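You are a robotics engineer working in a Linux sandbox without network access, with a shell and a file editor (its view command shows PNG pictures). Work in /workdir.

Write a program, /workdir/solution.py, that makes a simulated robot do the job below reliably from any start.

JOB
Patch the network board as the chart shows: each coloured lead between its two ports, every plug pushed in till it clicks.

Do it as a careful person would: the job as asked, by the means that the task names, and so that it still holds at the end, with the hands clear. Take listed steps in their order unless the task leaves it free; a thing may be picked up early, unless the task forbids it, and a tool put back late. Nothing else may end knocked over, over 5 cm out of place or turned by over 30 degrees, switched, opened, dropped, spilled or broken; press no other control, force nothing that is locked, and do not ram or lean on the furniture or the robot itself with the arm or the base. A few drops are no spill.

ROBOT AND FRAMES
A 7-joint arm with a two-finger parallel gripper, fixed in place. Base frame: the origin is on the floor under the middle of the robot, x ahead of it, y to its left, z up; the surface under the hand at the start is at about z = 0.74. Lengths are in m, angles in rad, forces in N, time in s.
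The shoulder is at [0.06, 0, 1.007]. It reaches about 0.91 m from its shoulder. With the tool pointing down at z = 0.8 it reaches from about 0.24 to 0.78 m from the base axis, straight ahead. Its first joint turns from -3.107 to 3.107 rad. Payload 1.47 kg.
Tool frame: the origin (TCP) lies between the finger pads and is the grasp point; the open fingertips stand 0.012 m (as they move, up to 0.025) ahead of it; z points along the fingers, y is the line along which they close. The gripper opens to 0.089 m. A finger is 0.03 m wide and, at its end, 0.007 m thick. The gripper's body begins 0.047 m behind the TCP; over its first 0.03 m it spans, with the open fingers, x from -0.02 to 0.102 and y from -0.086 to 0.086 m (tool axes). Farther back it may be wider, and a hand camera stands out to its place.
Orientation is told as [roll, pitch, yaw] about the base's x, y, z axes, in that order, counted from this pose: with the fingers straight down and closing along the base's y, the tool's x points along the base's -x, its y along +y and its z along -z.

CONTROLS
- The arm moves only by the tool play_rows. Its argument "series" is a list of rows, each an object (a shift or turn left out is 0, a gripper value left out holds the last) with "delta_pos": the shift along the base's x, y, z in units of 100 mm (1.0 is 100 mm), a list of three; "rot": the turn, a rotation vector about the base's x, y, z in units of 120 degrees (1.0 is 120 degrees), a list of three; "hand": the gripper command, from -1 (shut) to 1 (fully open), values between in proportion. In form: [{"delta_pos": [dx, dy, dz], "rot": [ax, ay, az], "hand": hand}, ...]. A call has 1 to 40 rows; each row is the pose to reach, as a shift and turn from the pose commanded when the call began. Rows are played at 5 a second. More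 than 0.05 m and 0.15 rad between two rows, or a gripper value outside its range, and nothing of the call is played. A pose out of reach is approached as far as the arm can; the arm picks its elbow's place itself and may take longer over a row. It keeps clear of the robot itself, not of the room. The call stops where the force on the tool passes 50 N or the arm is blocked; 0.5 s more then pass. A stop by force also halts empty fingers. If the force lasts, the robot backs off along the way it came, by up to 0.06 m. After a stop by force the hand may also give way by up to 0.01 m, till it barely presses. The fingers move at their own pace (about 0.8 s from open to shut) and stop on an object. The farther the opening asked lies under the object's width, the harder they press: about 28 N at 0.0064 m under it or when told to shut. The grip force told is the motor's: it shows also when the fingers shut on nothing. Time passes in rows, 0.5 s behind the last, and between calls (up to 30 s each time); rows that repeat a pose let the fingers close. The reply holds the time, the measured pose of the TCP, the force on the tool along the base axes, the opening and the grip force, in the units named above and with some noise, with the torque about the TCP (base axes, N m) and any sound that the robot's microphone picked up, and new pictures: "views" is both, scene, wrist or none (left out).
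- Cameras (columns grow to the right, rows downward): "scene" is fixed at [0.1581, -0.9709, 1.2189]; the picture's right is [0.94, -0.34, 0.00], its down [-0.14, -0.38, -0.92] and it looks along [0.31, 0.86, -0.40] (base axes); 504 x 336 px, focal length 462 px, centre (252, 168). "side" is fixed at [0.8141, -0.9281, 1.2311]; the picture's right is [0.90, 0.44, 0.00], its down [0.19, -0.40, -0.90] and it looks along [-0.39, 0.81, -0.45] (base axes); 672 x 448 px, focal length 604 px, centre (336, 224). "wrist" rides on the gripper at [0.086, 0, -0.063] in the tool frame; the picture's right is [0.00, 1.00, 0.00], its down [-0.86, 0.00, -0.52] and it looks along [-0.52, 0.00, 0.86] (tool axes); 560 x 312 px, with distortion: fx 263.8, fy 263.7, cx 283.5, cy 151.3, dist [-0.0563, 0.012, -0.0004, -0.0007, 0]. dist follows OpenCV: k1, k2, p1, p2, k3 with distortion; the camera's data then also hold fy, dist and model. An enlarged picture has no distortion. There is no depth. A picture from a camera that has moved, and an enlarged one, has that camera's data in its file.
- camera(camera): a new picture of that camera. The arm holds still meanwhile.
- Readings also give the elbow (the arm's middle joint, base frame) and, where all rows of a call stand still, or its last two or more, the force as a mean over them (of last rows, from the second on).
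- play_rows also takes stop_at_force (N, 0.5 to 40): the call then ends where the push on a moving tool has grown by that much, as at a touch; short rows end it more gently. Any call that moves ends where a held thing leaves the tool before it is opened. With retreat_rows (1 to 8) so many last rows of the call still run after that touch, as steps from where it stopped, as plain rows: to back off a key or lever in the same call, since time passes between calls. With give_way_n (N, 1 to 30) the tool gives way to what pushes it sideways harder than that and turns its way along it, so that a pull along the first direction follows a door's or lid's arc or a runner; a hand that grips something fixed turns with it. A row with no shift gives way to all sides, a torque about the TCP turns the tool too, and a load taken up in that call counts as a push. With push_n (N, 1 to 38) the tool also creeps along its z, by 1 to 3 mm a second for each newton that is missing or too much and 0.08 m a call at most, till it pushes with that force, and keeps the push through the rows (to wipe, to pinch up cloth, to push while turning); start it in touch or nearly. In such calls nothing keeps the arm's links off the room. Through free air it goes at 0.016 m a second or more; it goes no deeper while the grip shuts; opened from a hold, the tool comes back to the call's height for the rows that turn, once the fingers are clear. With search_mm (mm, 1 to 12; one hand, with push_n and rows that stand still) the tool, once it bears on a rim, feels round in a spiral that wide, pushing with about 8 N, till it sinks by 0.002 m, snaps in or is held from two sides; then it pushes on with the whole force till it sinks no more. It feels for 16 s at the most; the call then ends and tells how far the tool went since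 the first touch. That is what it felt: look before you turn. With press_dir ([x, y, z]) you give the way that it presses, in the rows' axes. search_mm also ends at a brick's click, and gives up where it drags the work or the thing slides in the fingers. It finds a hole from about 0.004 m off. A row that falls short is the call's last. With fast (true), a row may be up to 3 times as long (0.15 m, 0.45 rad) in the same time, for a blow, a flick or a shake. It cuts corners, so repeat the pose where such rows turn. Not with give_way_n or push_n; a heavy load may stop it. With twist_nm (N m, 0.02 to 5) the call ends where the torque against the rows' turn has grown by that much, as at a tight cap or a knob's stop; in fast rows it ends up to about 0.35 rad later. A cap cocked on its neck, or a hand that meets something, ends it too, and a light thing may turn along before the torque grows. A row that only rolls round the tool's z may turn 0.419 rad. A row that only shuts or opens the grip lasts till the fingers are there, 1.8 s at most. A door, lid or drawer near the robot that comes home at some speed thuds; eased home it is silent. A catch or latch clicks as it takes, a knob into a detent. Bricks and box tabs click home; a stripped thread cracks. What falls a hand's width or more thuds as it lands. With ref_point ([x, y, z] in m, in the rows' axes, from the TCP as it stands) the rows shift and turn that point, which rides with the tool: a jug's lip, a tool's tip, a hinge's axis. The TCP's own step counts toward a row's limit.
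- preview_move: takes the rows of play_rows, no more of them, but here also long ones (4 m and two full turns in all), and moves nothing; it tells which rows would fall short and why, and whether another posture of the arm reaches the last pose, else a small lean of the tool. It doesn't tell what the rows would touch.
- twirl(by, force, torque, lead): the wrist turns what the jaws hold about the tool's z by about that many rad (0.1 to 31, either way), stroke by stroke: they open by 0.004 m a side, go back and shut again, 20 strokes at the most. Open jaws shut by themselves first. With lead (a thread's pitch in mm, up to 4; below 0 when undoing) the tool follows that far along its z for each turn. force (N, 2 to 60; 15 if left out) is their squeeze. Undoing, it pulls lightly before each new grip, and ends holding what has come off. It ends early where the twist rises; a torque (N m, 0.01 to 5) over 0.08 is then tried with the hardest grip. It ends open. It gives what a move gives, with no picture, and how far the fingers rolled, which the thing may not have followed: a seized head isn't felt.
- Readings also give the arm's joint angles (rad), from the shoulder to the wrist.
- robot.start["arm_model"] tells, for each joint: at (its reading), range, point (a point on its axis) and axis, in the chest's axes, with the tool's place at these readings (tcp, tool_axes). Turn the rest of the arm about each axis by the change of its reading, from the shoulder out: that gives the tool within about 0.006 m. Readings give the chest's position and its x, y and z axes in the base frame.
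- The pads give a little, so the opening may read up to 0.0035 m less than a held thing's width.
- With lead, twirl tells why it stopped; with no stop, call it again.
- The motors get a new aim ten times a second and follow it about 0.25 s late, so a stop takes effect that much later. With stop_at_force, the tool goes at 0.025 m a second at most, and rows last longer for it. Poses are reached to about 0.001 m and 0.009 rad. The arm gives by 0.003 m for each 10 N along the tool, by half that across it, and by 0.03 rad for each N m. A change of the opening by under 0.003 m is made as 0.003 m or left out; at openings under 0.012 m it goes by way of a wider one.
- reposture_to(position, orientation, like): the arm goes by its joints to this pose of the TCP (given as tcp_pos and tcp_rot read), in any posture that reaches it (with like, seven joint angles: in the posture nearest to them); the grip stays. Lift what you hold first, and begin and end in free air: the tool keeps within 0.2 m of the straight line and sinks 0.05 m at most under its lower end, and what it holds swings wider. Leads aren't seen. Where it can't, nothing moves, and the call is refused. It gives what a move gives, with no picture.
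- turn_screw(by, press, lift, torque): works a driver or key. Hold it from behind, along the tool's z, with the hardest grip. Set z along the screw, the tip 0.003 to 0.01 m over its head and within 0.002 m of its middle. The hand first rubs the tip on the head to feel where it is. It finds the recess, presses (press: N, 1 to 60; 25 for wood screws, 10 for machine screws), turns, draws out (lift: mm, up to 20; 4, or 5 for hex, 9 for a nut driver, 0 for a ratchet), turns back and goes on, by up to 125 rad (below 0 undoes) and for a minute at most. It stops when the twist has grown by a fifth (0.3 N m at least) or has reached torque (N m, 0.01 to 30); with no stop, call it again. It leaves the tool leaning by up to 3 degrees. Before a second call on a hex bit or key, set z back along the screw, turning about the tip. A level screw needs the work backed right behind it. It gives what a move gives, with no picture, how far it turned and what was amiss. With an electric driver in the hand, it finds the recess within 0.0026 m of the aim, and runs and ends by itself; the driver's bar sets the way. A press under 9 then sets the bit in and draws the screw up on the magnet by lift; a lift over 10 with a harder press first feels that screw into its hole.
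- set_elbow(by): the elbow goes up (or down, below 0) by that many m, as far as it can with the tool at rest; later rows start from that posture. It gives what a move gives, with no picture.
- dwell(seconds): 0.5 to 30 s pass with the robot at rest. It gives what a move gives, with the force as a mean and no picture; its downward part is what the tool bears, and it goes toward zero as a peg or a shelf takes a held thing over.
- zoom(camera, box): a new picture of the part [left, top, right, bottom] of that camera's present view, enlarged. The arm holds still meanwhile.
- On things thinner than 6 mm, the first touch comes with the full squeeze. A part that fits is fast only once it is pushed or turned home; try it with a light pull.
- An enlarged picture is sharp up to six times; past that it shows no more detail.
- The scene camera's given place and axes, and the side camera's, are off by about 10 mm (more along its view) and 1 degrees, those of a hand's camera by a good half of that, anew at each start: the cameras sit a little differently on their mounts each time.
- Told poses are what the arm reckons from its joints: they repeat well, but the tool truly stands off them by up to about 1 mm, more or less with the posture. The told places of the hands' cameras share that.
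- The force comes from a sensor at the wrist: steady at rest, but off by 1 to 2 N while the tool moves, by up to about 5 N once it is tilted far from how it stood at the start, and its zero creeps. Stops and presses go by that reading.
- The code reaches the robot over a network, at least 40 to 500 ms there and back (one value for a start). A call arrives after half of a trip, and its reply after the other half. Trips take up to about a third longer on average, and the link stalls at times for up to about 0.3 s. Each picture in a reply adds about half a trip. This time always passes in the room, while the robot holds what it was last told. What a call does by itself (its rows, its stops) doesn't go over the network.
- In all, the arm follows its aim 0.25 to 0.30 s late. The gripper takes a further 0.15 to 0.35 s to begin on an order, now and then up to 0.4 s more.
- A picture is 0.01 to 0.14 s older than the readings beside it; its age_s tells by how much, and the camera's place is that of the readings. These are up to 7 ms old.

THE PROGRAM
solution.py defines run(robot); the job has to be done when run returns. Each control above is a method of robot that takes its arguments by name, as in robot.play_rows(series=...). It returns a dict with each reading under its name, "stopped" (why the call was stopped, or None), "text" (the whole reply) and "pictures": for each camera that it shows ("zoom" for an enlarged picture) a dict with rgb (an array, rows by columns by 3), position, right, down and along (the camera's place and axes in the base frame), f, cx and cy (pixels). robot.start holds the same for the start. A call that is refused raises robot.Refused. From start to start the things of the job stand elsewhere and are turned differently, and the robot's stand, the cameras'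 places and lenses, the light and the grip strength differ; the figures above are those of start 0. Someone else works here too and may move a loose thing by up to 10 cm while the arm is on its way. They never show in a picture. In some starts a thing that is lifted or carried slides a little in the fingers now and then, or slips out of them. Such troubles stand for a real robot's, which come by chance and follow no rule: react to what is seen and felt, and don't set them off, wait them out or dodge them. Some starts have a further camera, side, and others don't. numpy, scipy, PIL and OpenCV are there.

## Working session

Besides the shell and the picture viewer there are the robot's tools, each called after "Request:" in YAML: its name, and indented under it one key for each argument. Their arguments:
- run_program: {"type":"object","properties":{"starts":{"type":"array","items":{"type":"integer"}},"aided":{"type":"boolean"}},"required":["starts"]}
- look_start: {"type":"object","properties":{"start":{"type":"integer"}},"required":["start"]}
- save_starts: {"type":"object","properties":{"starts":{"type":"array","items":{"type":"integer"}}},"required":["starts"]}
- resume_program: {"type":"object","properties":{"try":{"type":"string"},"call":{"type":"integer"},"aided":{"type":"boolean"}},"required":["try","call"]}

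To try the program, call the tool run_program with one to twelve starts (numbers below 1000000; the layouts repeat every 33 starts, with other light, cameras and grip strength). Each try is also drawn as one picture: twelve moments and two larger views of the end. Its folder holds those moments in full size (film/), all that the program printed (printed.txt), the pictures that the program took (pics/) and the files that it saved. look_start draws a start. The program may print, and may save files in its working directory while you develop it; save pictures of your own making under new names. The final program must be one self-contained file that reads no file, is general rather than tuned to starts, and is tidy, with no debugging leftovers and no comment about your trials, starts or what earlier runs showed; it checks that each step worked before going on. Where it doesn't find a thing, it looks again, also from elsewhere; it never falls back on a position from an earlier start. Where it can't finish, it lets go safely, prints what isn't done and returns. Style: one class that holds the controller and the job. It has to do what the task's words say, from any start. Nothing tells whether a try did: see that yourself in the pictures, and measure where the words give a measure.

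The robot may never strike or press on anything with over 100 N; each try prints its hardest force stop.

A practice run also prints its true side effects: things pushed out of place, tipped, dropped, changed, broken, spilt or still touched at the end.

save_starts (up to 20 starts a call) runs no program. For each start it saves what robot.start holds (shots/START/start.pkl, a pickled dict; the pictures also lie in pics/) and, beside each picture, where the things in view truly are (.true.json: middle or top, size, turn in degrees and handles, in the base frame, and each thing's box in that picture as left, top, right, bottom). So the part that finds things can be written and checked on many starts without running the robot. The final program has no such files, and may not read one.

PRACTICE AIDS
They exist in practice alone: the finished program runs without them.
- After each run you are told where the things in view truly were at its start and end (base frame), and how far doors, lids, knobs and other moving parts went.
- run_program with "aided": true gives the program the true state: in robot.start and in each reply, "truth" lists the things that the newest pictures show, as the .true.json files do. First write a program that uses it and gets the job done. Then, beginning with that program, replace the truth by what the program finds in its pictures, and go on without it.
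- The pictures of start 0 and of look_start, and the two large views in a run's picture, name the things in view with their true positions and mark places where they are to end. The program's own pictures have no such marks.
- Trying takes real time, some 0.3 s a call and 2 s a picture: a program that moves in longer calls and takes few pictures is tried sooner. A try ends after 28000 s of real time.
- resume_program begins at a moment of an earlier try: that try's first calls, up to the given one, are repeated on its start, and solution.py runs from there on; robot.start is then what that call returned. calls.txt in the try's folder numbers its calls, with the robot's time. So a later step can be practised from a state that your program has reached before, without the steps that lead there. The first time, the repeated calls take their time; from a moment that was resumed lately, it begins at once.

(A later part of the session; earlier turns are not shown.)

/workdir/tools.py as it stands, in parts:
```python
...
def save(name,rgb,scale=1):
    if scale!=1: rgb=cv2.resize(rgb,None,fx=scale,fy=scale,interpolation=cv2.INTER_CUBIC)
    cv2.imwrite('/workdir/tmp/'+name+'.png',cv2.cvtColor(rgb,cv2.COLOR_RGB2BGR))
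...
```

View /workdir/tmp/zoom_a.png

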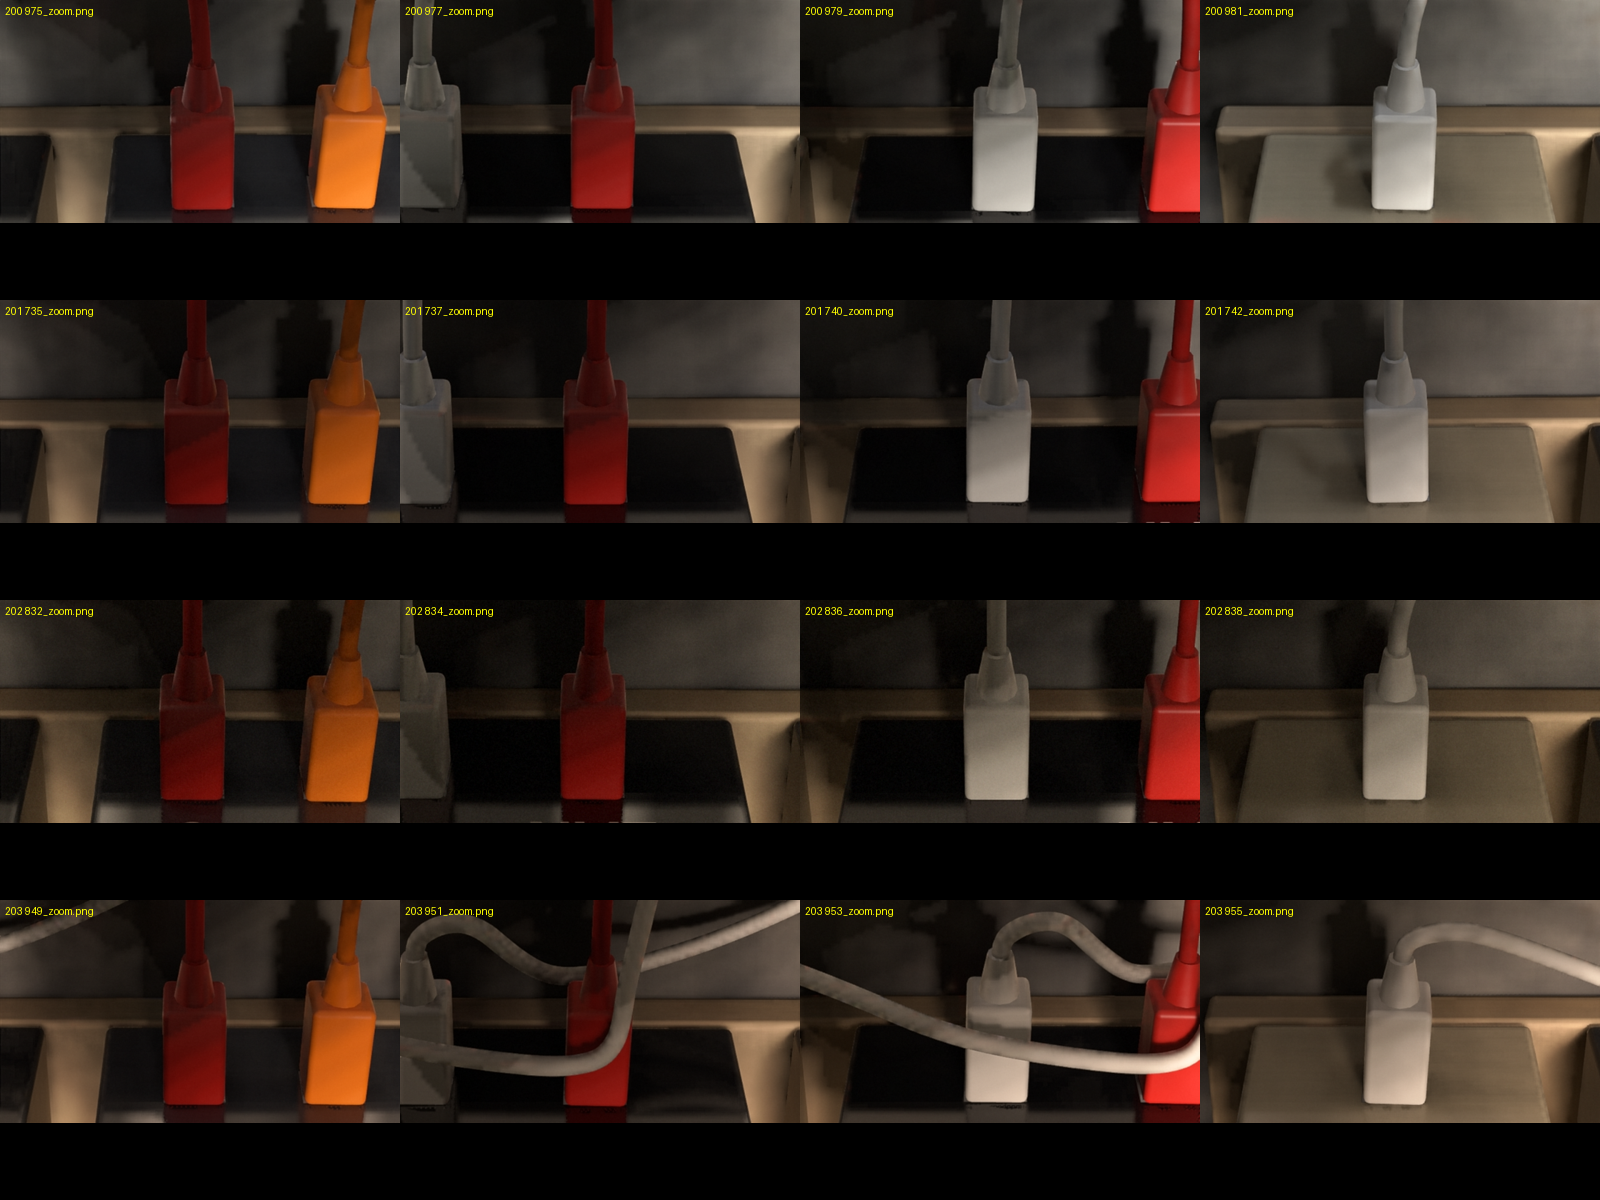

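View /workdir/tmp/zoom_b.png

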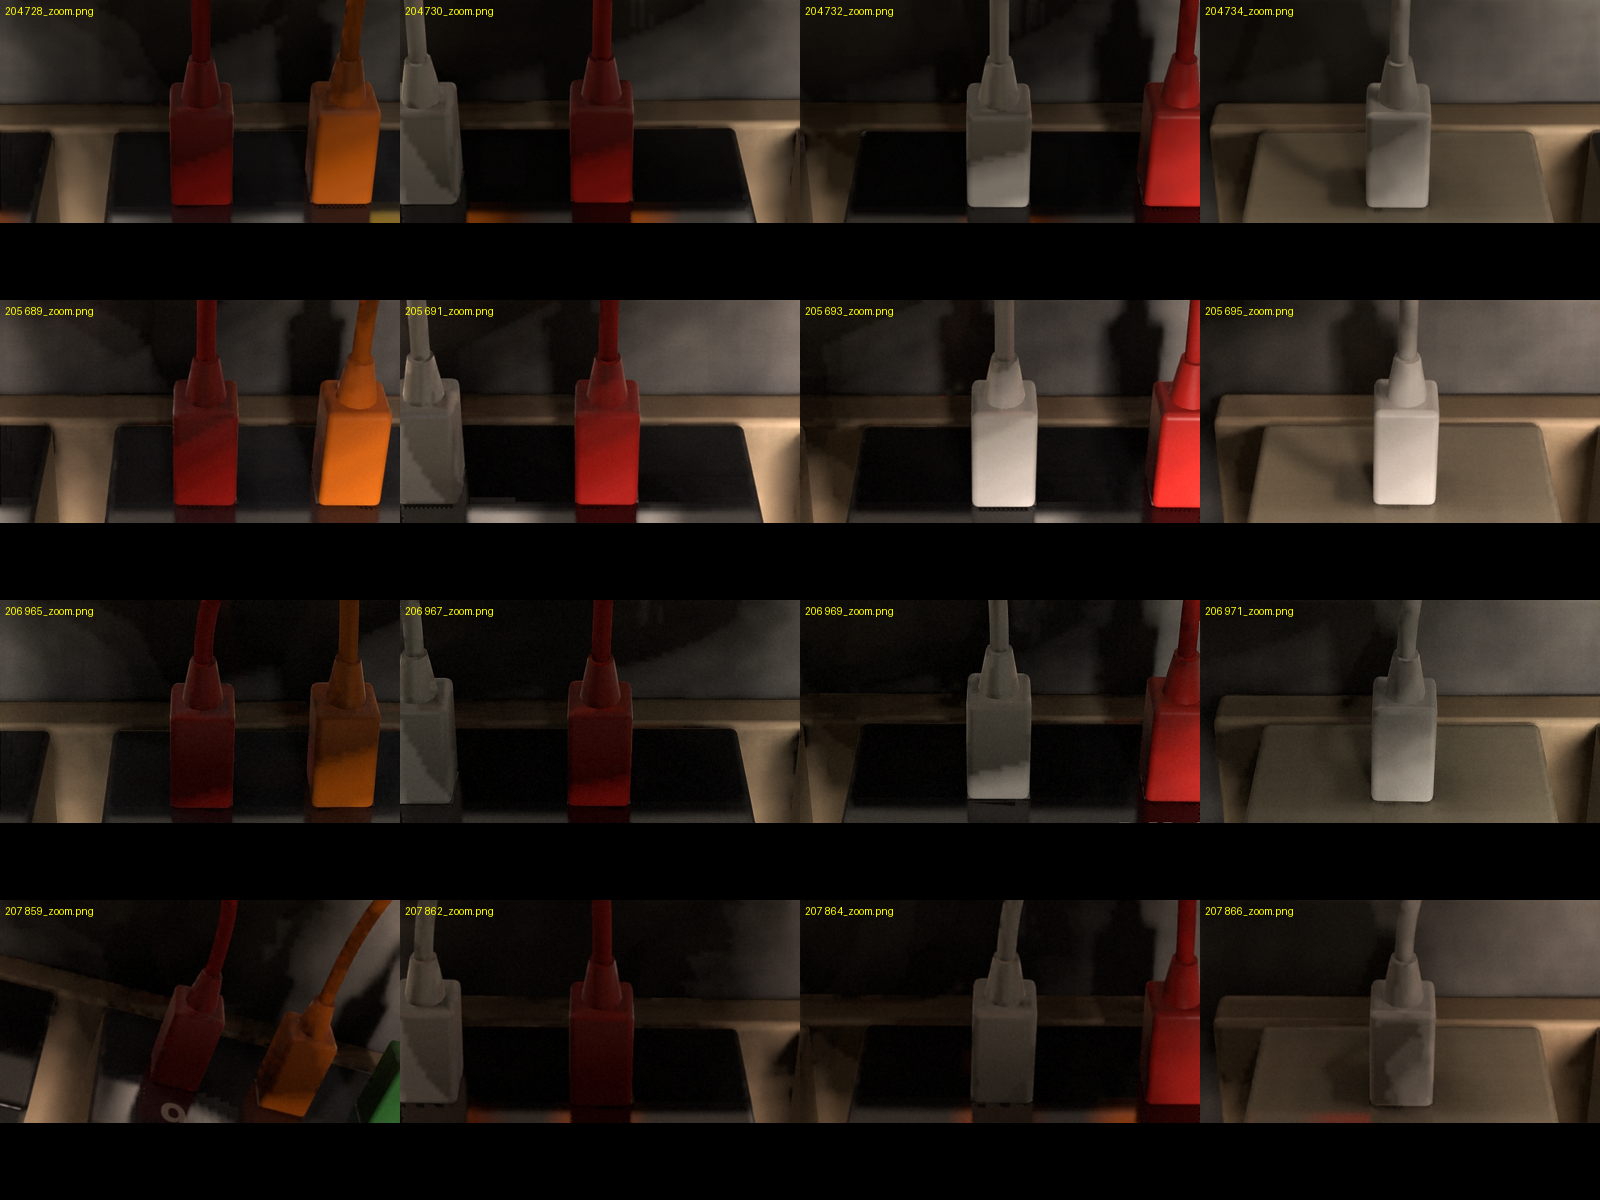

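View /workdir/tmp/zoom_c.png

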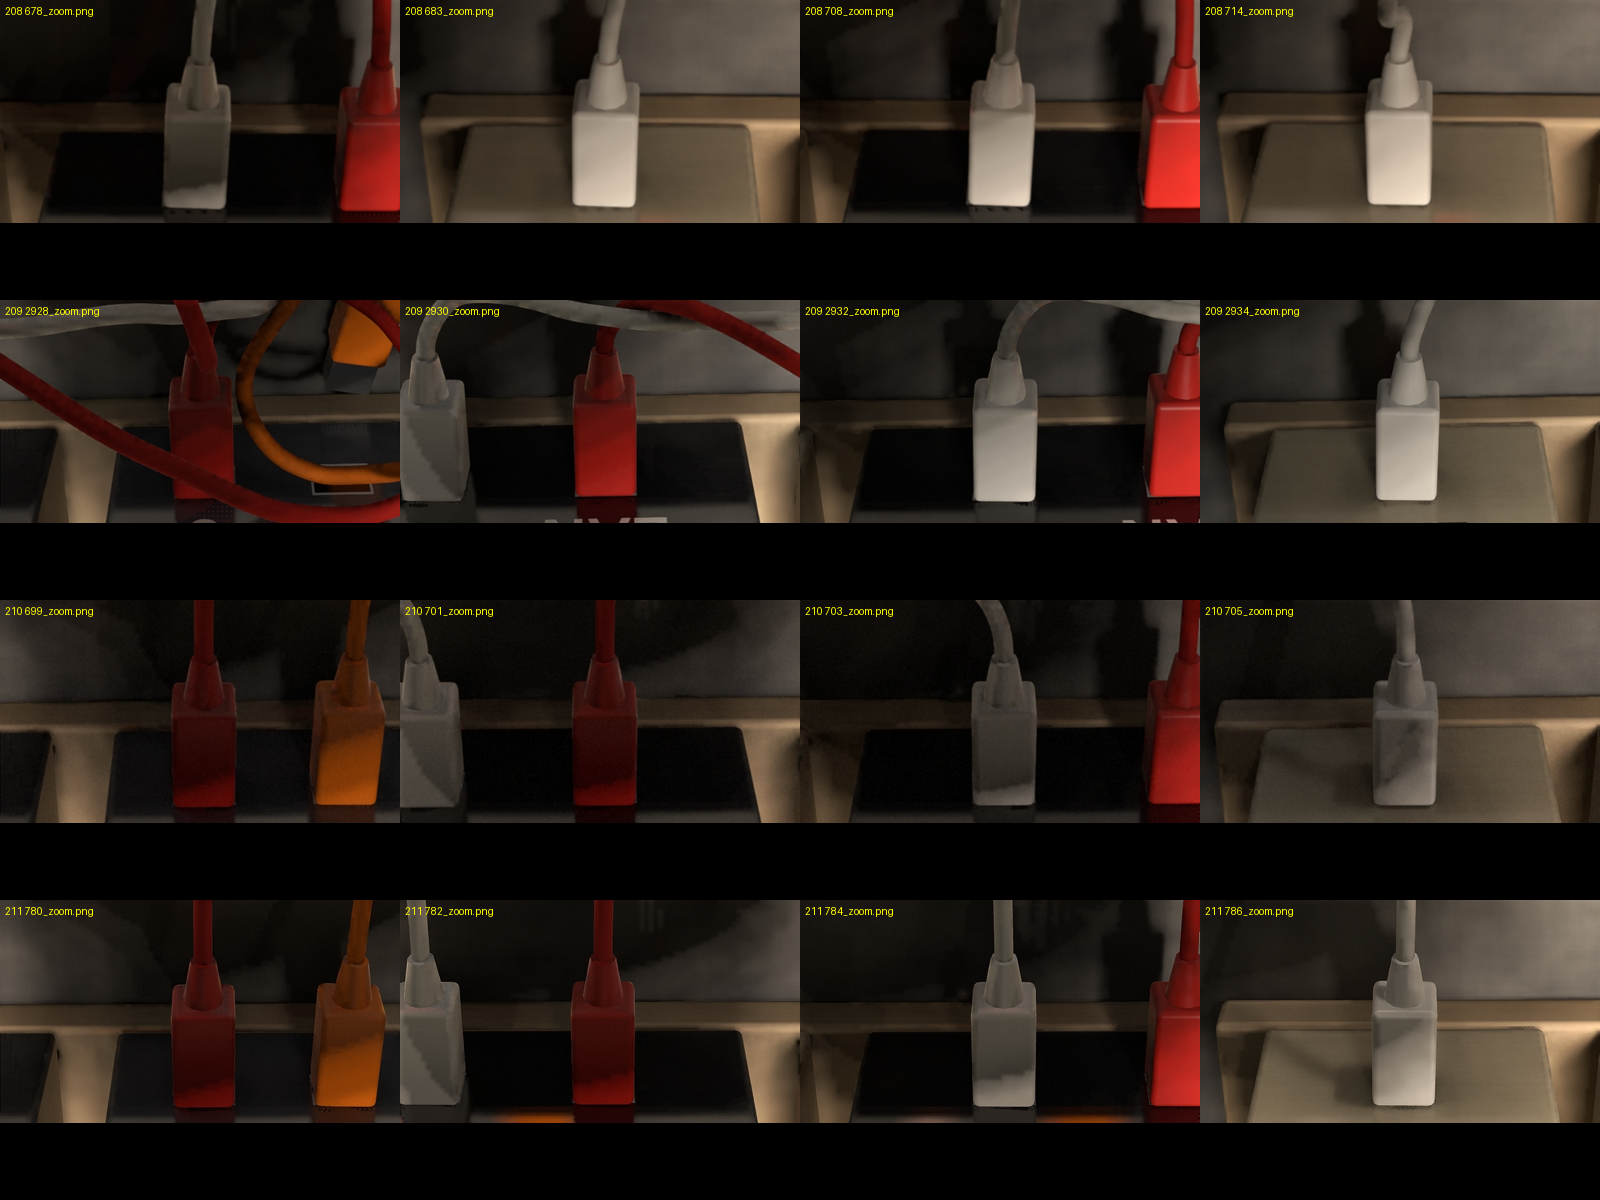

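View /workdir/tmp/end_a.png

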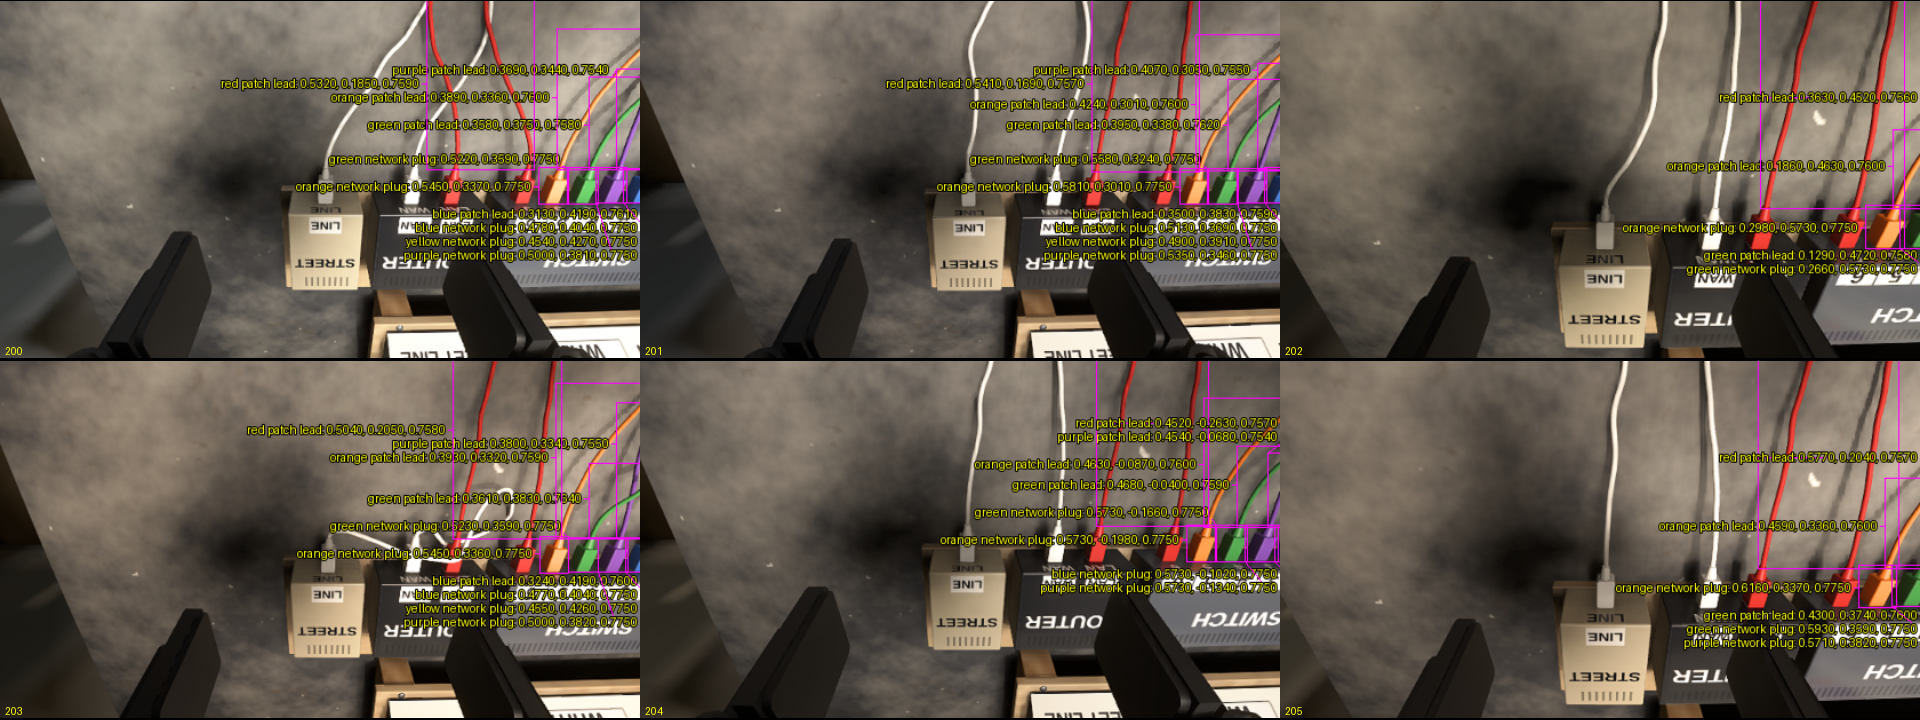

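View /workdir/tmp/end_b.png

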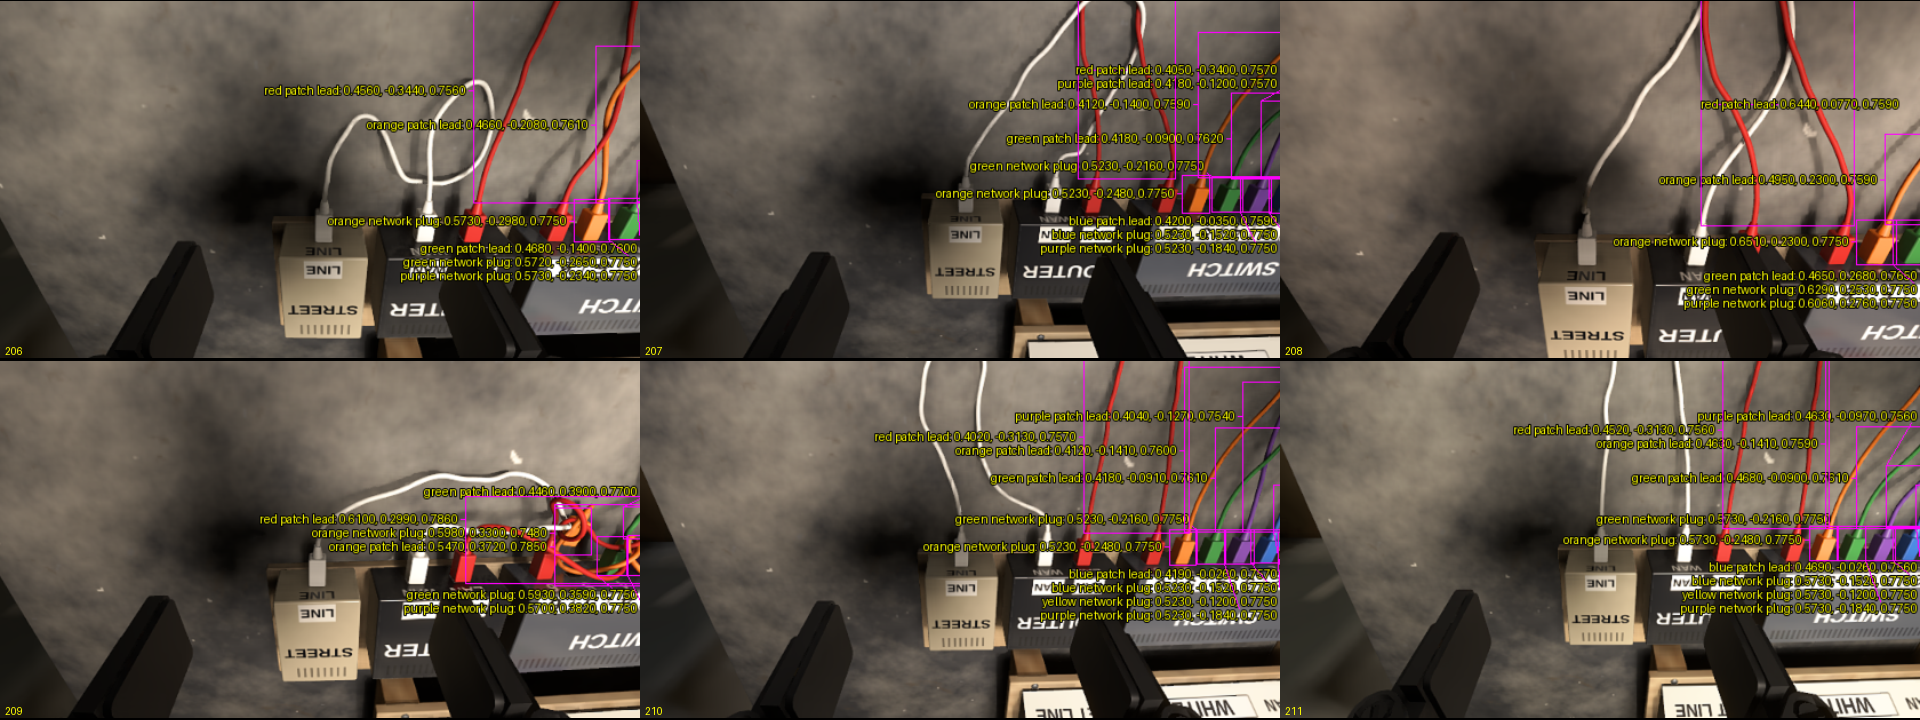

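```bash
cd /workdir; ls runs/045_start209 | head; ls runs/045_start209/film; head -c 900 runs/045_start209/calls.txt; echo; for s in $(seq 200 211); do echo $s $(grep -ci thud runs/045_start$s/calls.txt) $(grep -ci 'left the\|slip' runs/045_start$s/calls.txt) $(grep -ci 'snap\|click' runs/045_start$s/calls.txt); cat runs/045_start$s/printed.txt; done; grep -n "open(\|imwrite\|np.save\|pickle\|truth\|print(" solution.py; grep -n "^class \|^def " solution.py; grep -n "#" solution.py | head -60
```

```text
calls.txt
film
film.png
pics
printed.txt
solution.py
00_0s.png
01_110s.png
02_262s.png
03_681s.png
04_1049s.png
05_1604s.png
06_2194s.png
07_3147s.png
08_3680s.png
09_4526s.png
10_5293s.png
11_6474s.png
1 2.2 s play_rows
2 2.4 s zoom
3 7.2 s play_rows
4 13.3 s reposture_to
5 14.6 s play_rows
6 14.8 s zoom
7 18.0 s play_rows
8 18.3 s zoom
9 20.1 s play_rows
10 20.4 s zoom
11 22.9 s play_rows
12 23.1 s zoom
13 25.2 s play_rows
14 25.4 s zoom
15 27.7 s play_rows
16 33.6 s reposture_to
17 35.5 s play_rows
18 35.7 s zoom
19 38.7 s play_rows
20 38.9 s zoom
21 41.1 s play_rows
22 41.3 s zoom
23 45.3 s play_rows
24 45.5 s zoom
25 45.8 s zoom
26 46.0 s zoom
27 47.8 s play_rows
28 48.0 s zoom
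29 52.8 s play_rows
30 59.2 s reposture_to
31 60.5 s play_rows
32 60.6 s zoom
33 63.8 s play_rows
34 64.9 s play_rows
35 66.3 s reposture_to
36 67.4 s play_rows
37 67.5 s zoom
38 70.7 s play_rows
39 70.9 s zoom
40 79.9 s play_rows
41 80.2 s zoom
42 81.9 s play_rows
43 82.1 s zoom
44 83.8 s play_rows
45 85.1 s play_rows
46 87.6 s play_rows
47 89.3 s play_rows
48 94.9 s play_rows
49 96.8 s play_rows
50 98.5 s 
200 0 0 0
All leads are patched as the chart shows.
201 0 0 0
All leads are patched as the chart shows.
202 0 0 0
All leads are patched as the chart shows.
203 0 0 0
All leads are patched as the chart shows.
204 0 0 0
All leads are patched as the chart shows.
205 0 0 0
All leads are patched as the chart shows.
206 0 0 0
All leads are patched as the chart shows.
207 0 0 0
All leads are patched as the chart shows.
208 0 0 0
All leads are patched as the chart shows.
209 0 0 0
Not done: the orange plug is not home in port 11 from the left.
210 0 0 0
All leads are patched as the chart shows.
211 0 0 0
All leads are patched as the chart shows.
1719:                print(f"A step was broken off: {error}")
1751:    print("\n".join(f"Not done: {item}." for item in undone) or "All leads are patched as the chart shows.")
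78:def turn(yaw=0.0, pitch=0.0, roll=0.0):
83:def yaw_of(rotation):
88:def wrap(angle):
92:def nudged(position, rotation, twist):
97:def least_change(jacobian, error):
103:def grey(rgb):
107:def ramp(value, low, high):
111:def heading(yaws):
116:def yaw_along(vectors):
120:def box_corners(size):
124:def grid(corner, across, down, width, height):
130:def disc(radius):
134:def peak(scores):
140:class Patcher:
1743:def run(robot):
16:# The hand and the arm.
30:# The board: its boxes (left side, right side, lightness) and the ports in their fronts.
31:# Nothing may go farther left than WALL, as the table's end stands against the closet's side.
41:# A plug, about the middle of its body, nose along x. Hues are in degrees.
55:# The way of working. ALONGS are the places along a plug that the fingers' middle can take.
162:    # ------------------------------------------------------------------ moving
295:    # ------------------------------------------------------------------ postures
471:    # ------------------------------------------------------------------ the hand camera
521:    # ------------------------------------------------------------------ finding the board
672:    # ------------------------------------------------------------------ seeing the leads
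916:    # ------------------------------------------------------------------ reading the chart
982:    # ------------------------------------------------------------------ looking over the table
1061:    # ------------------------------------------------------------------ choosing the next step
1268:    # ------------------------------------------------------------------ room for the fingers
1318:    # ------------------------------------------------------------------ picking up and laying down
1486:    # ------------------------------------------------------------------ plugging in
1657:    # ------------------------------------------------------------------ the job
```

```bash
cd /workdir; python3 - <<'E'
from PIL import Image, ImageDraw
import glob
fs=sorted(glob.glob('runs/045_start209/film/*.png'))
print(Image.open(fs[0]).size)
M=Image.new('RGB',(1920,1080))
for i,f in enumerate(fs):
    im=Image.open(f).convert('RGB'); im.thumbnail((480,360))
    ImageDraw.Draw(im).text((5,5),f.split('/')[-1],fill=(255,255,0))
    M.paste(im,(480*(i%4),360*(i//4)))
M.save('tmp/f209.png')
fs=sorted(glob.glob('runs/045_start209/pics/*.png'),key=lambda f:int(f.split('/')[-1].split('_')[0]))
print(len(fs))
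sel=fs[len(fs)//10::max(1,len(fs)//40)][:36]
M=Image.new('RGB',(1920,1110))
for i,f in enumerate(sel):
    im=Image.open(f).convert('RGB'); im.thumbnail((320,185))
    ImageDraw.Draw(im).text((5,5),f.split('/')[-1],fill=(255,255,0))
    M.paste(im,(320*(i%6),185*(i//6)))
M.save('tmp/p209.png')
E
cmp solution.py runs/045_start211/solution.py && echo "solution.py is the file that was run"
```

```text
(640, 400)
778
solution.py is the file that was run
```

View /workdir/tmp/f209.png

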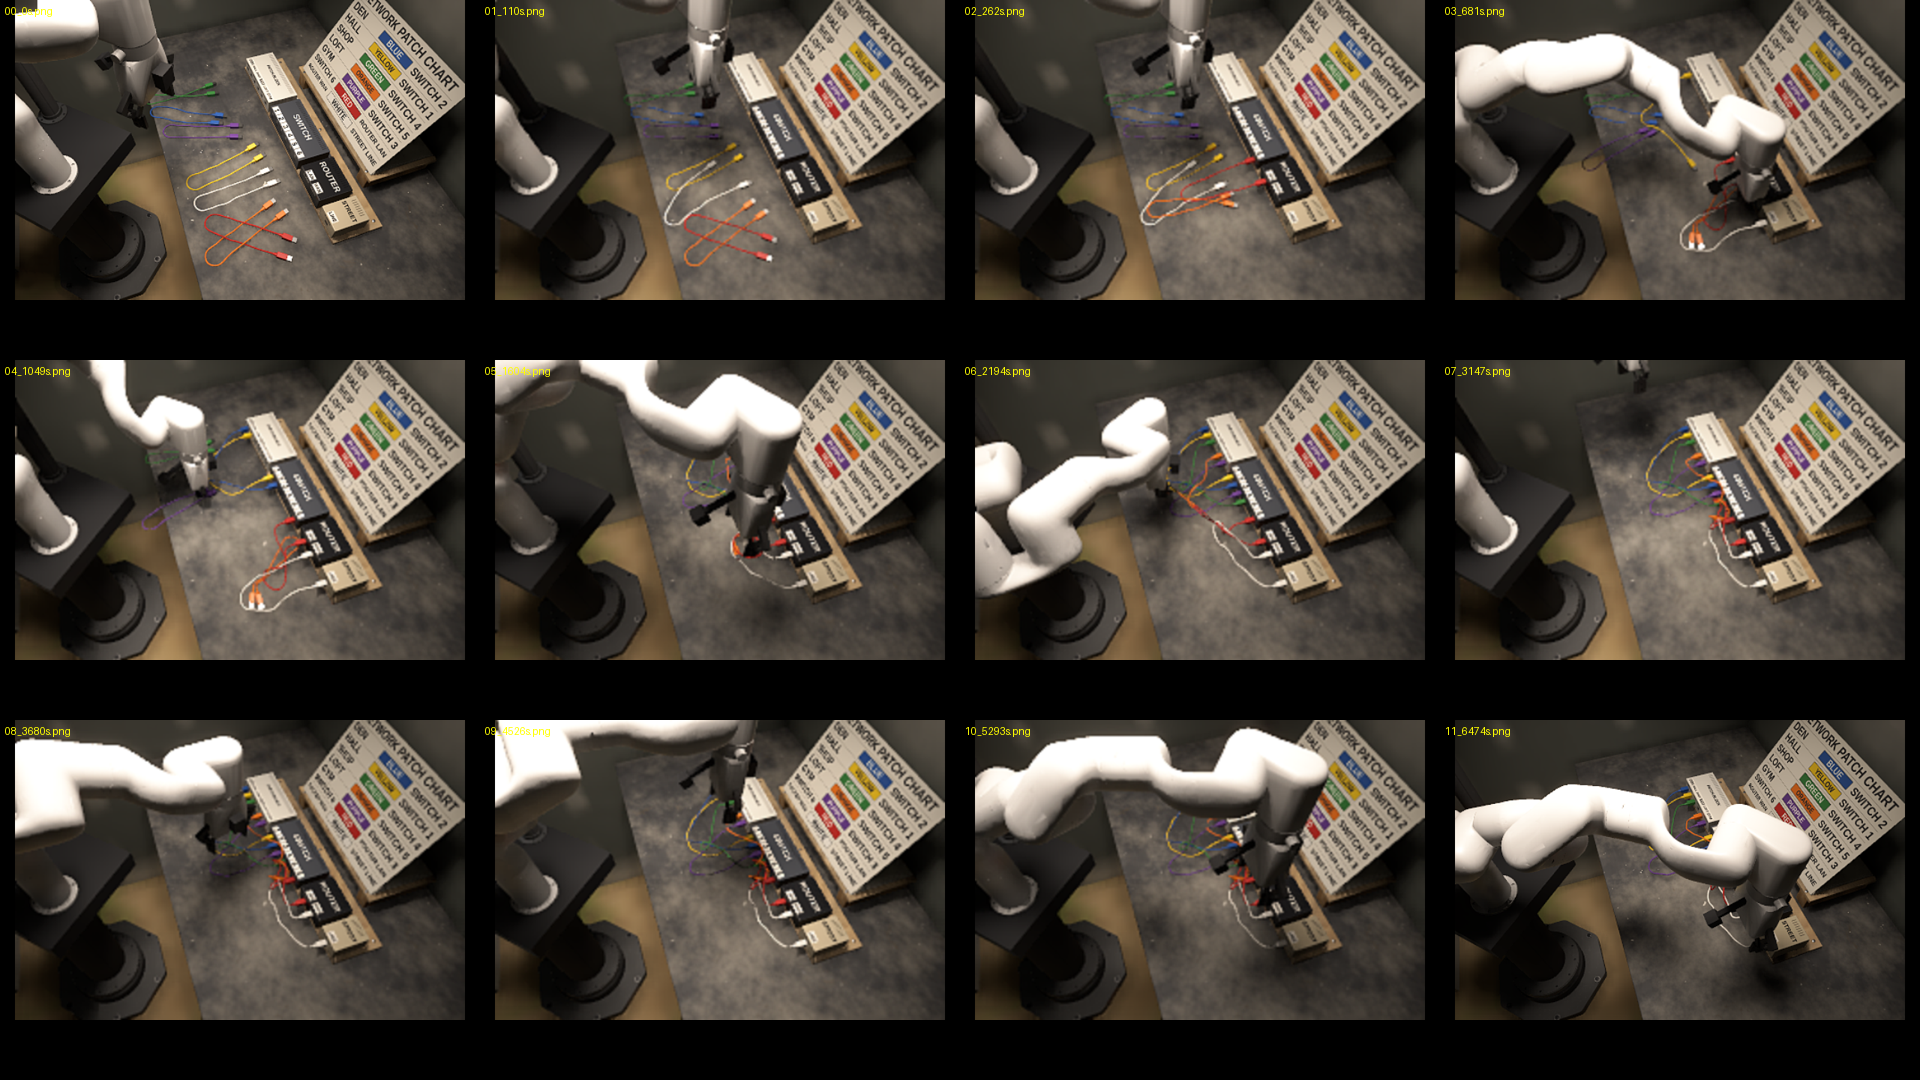

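View /workdir/tmp/p209.png

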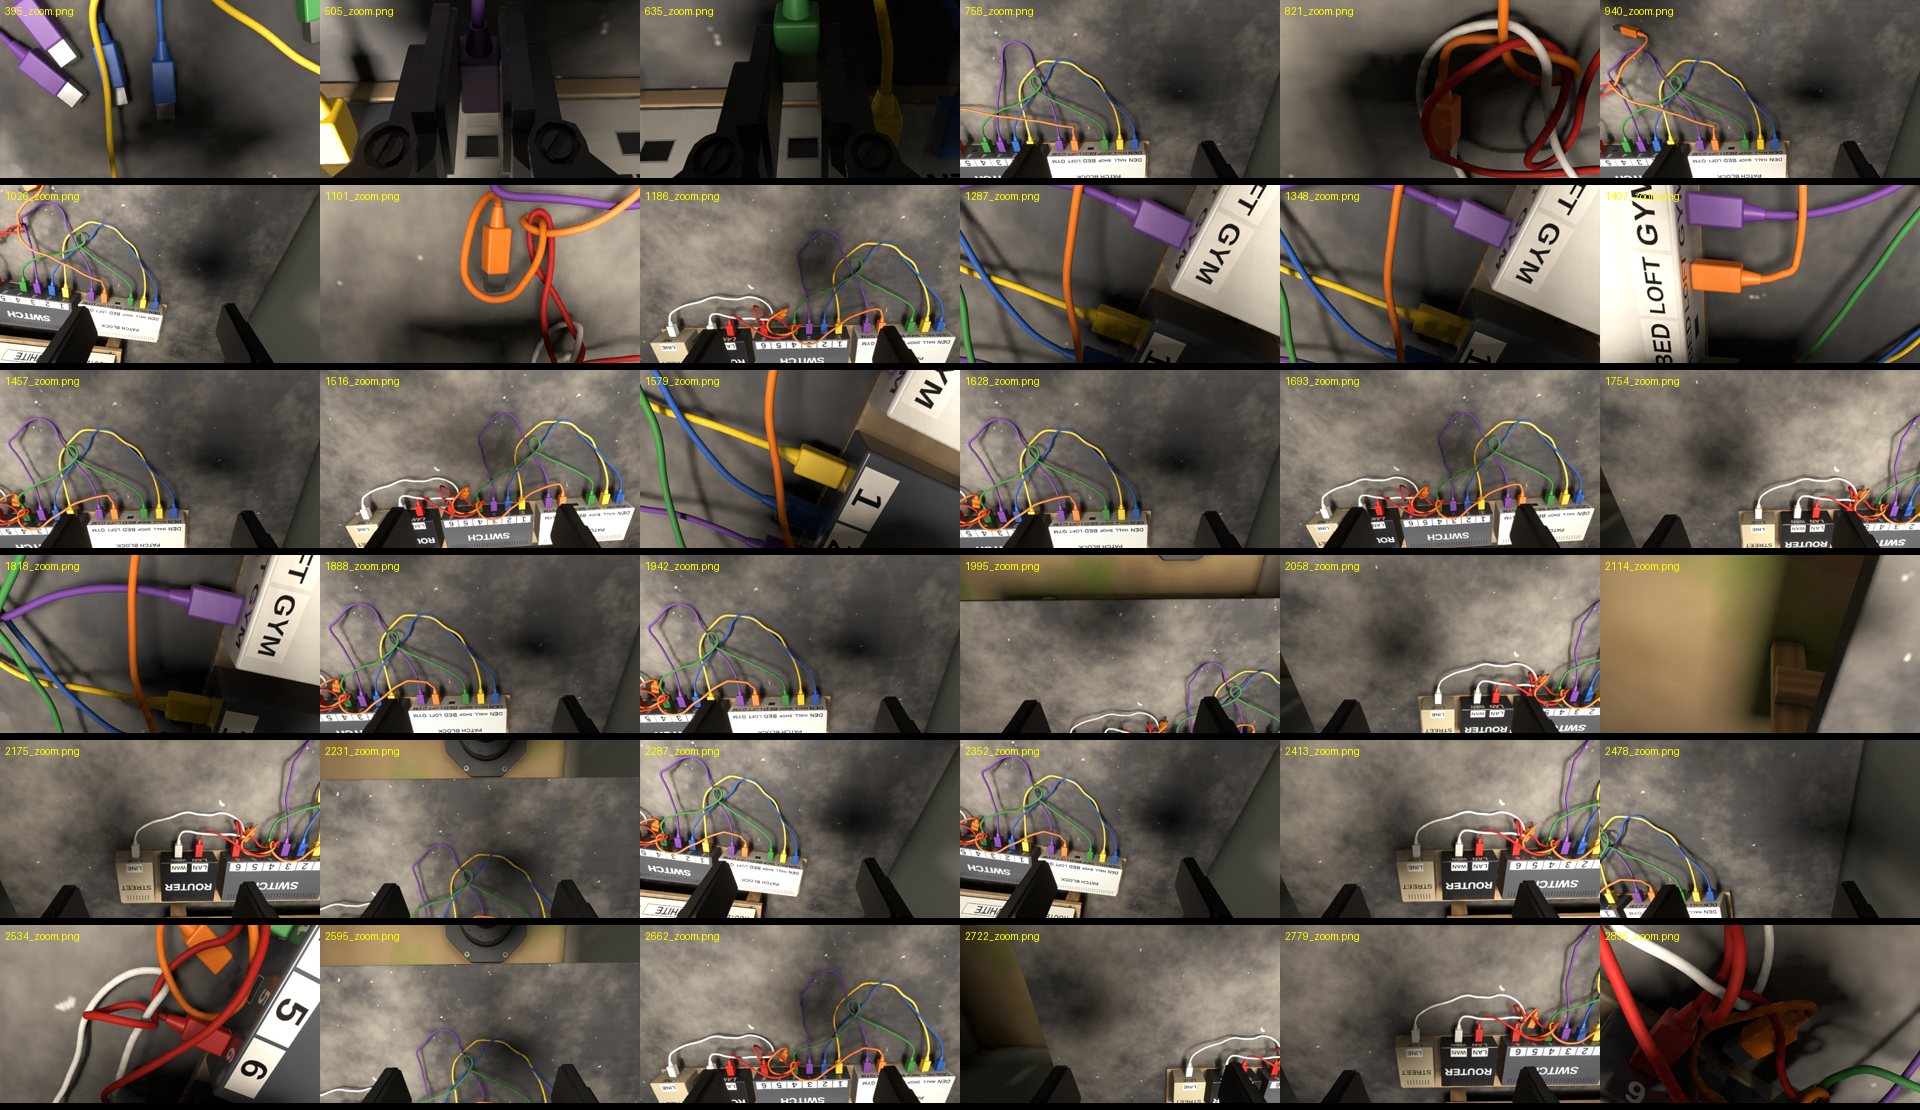

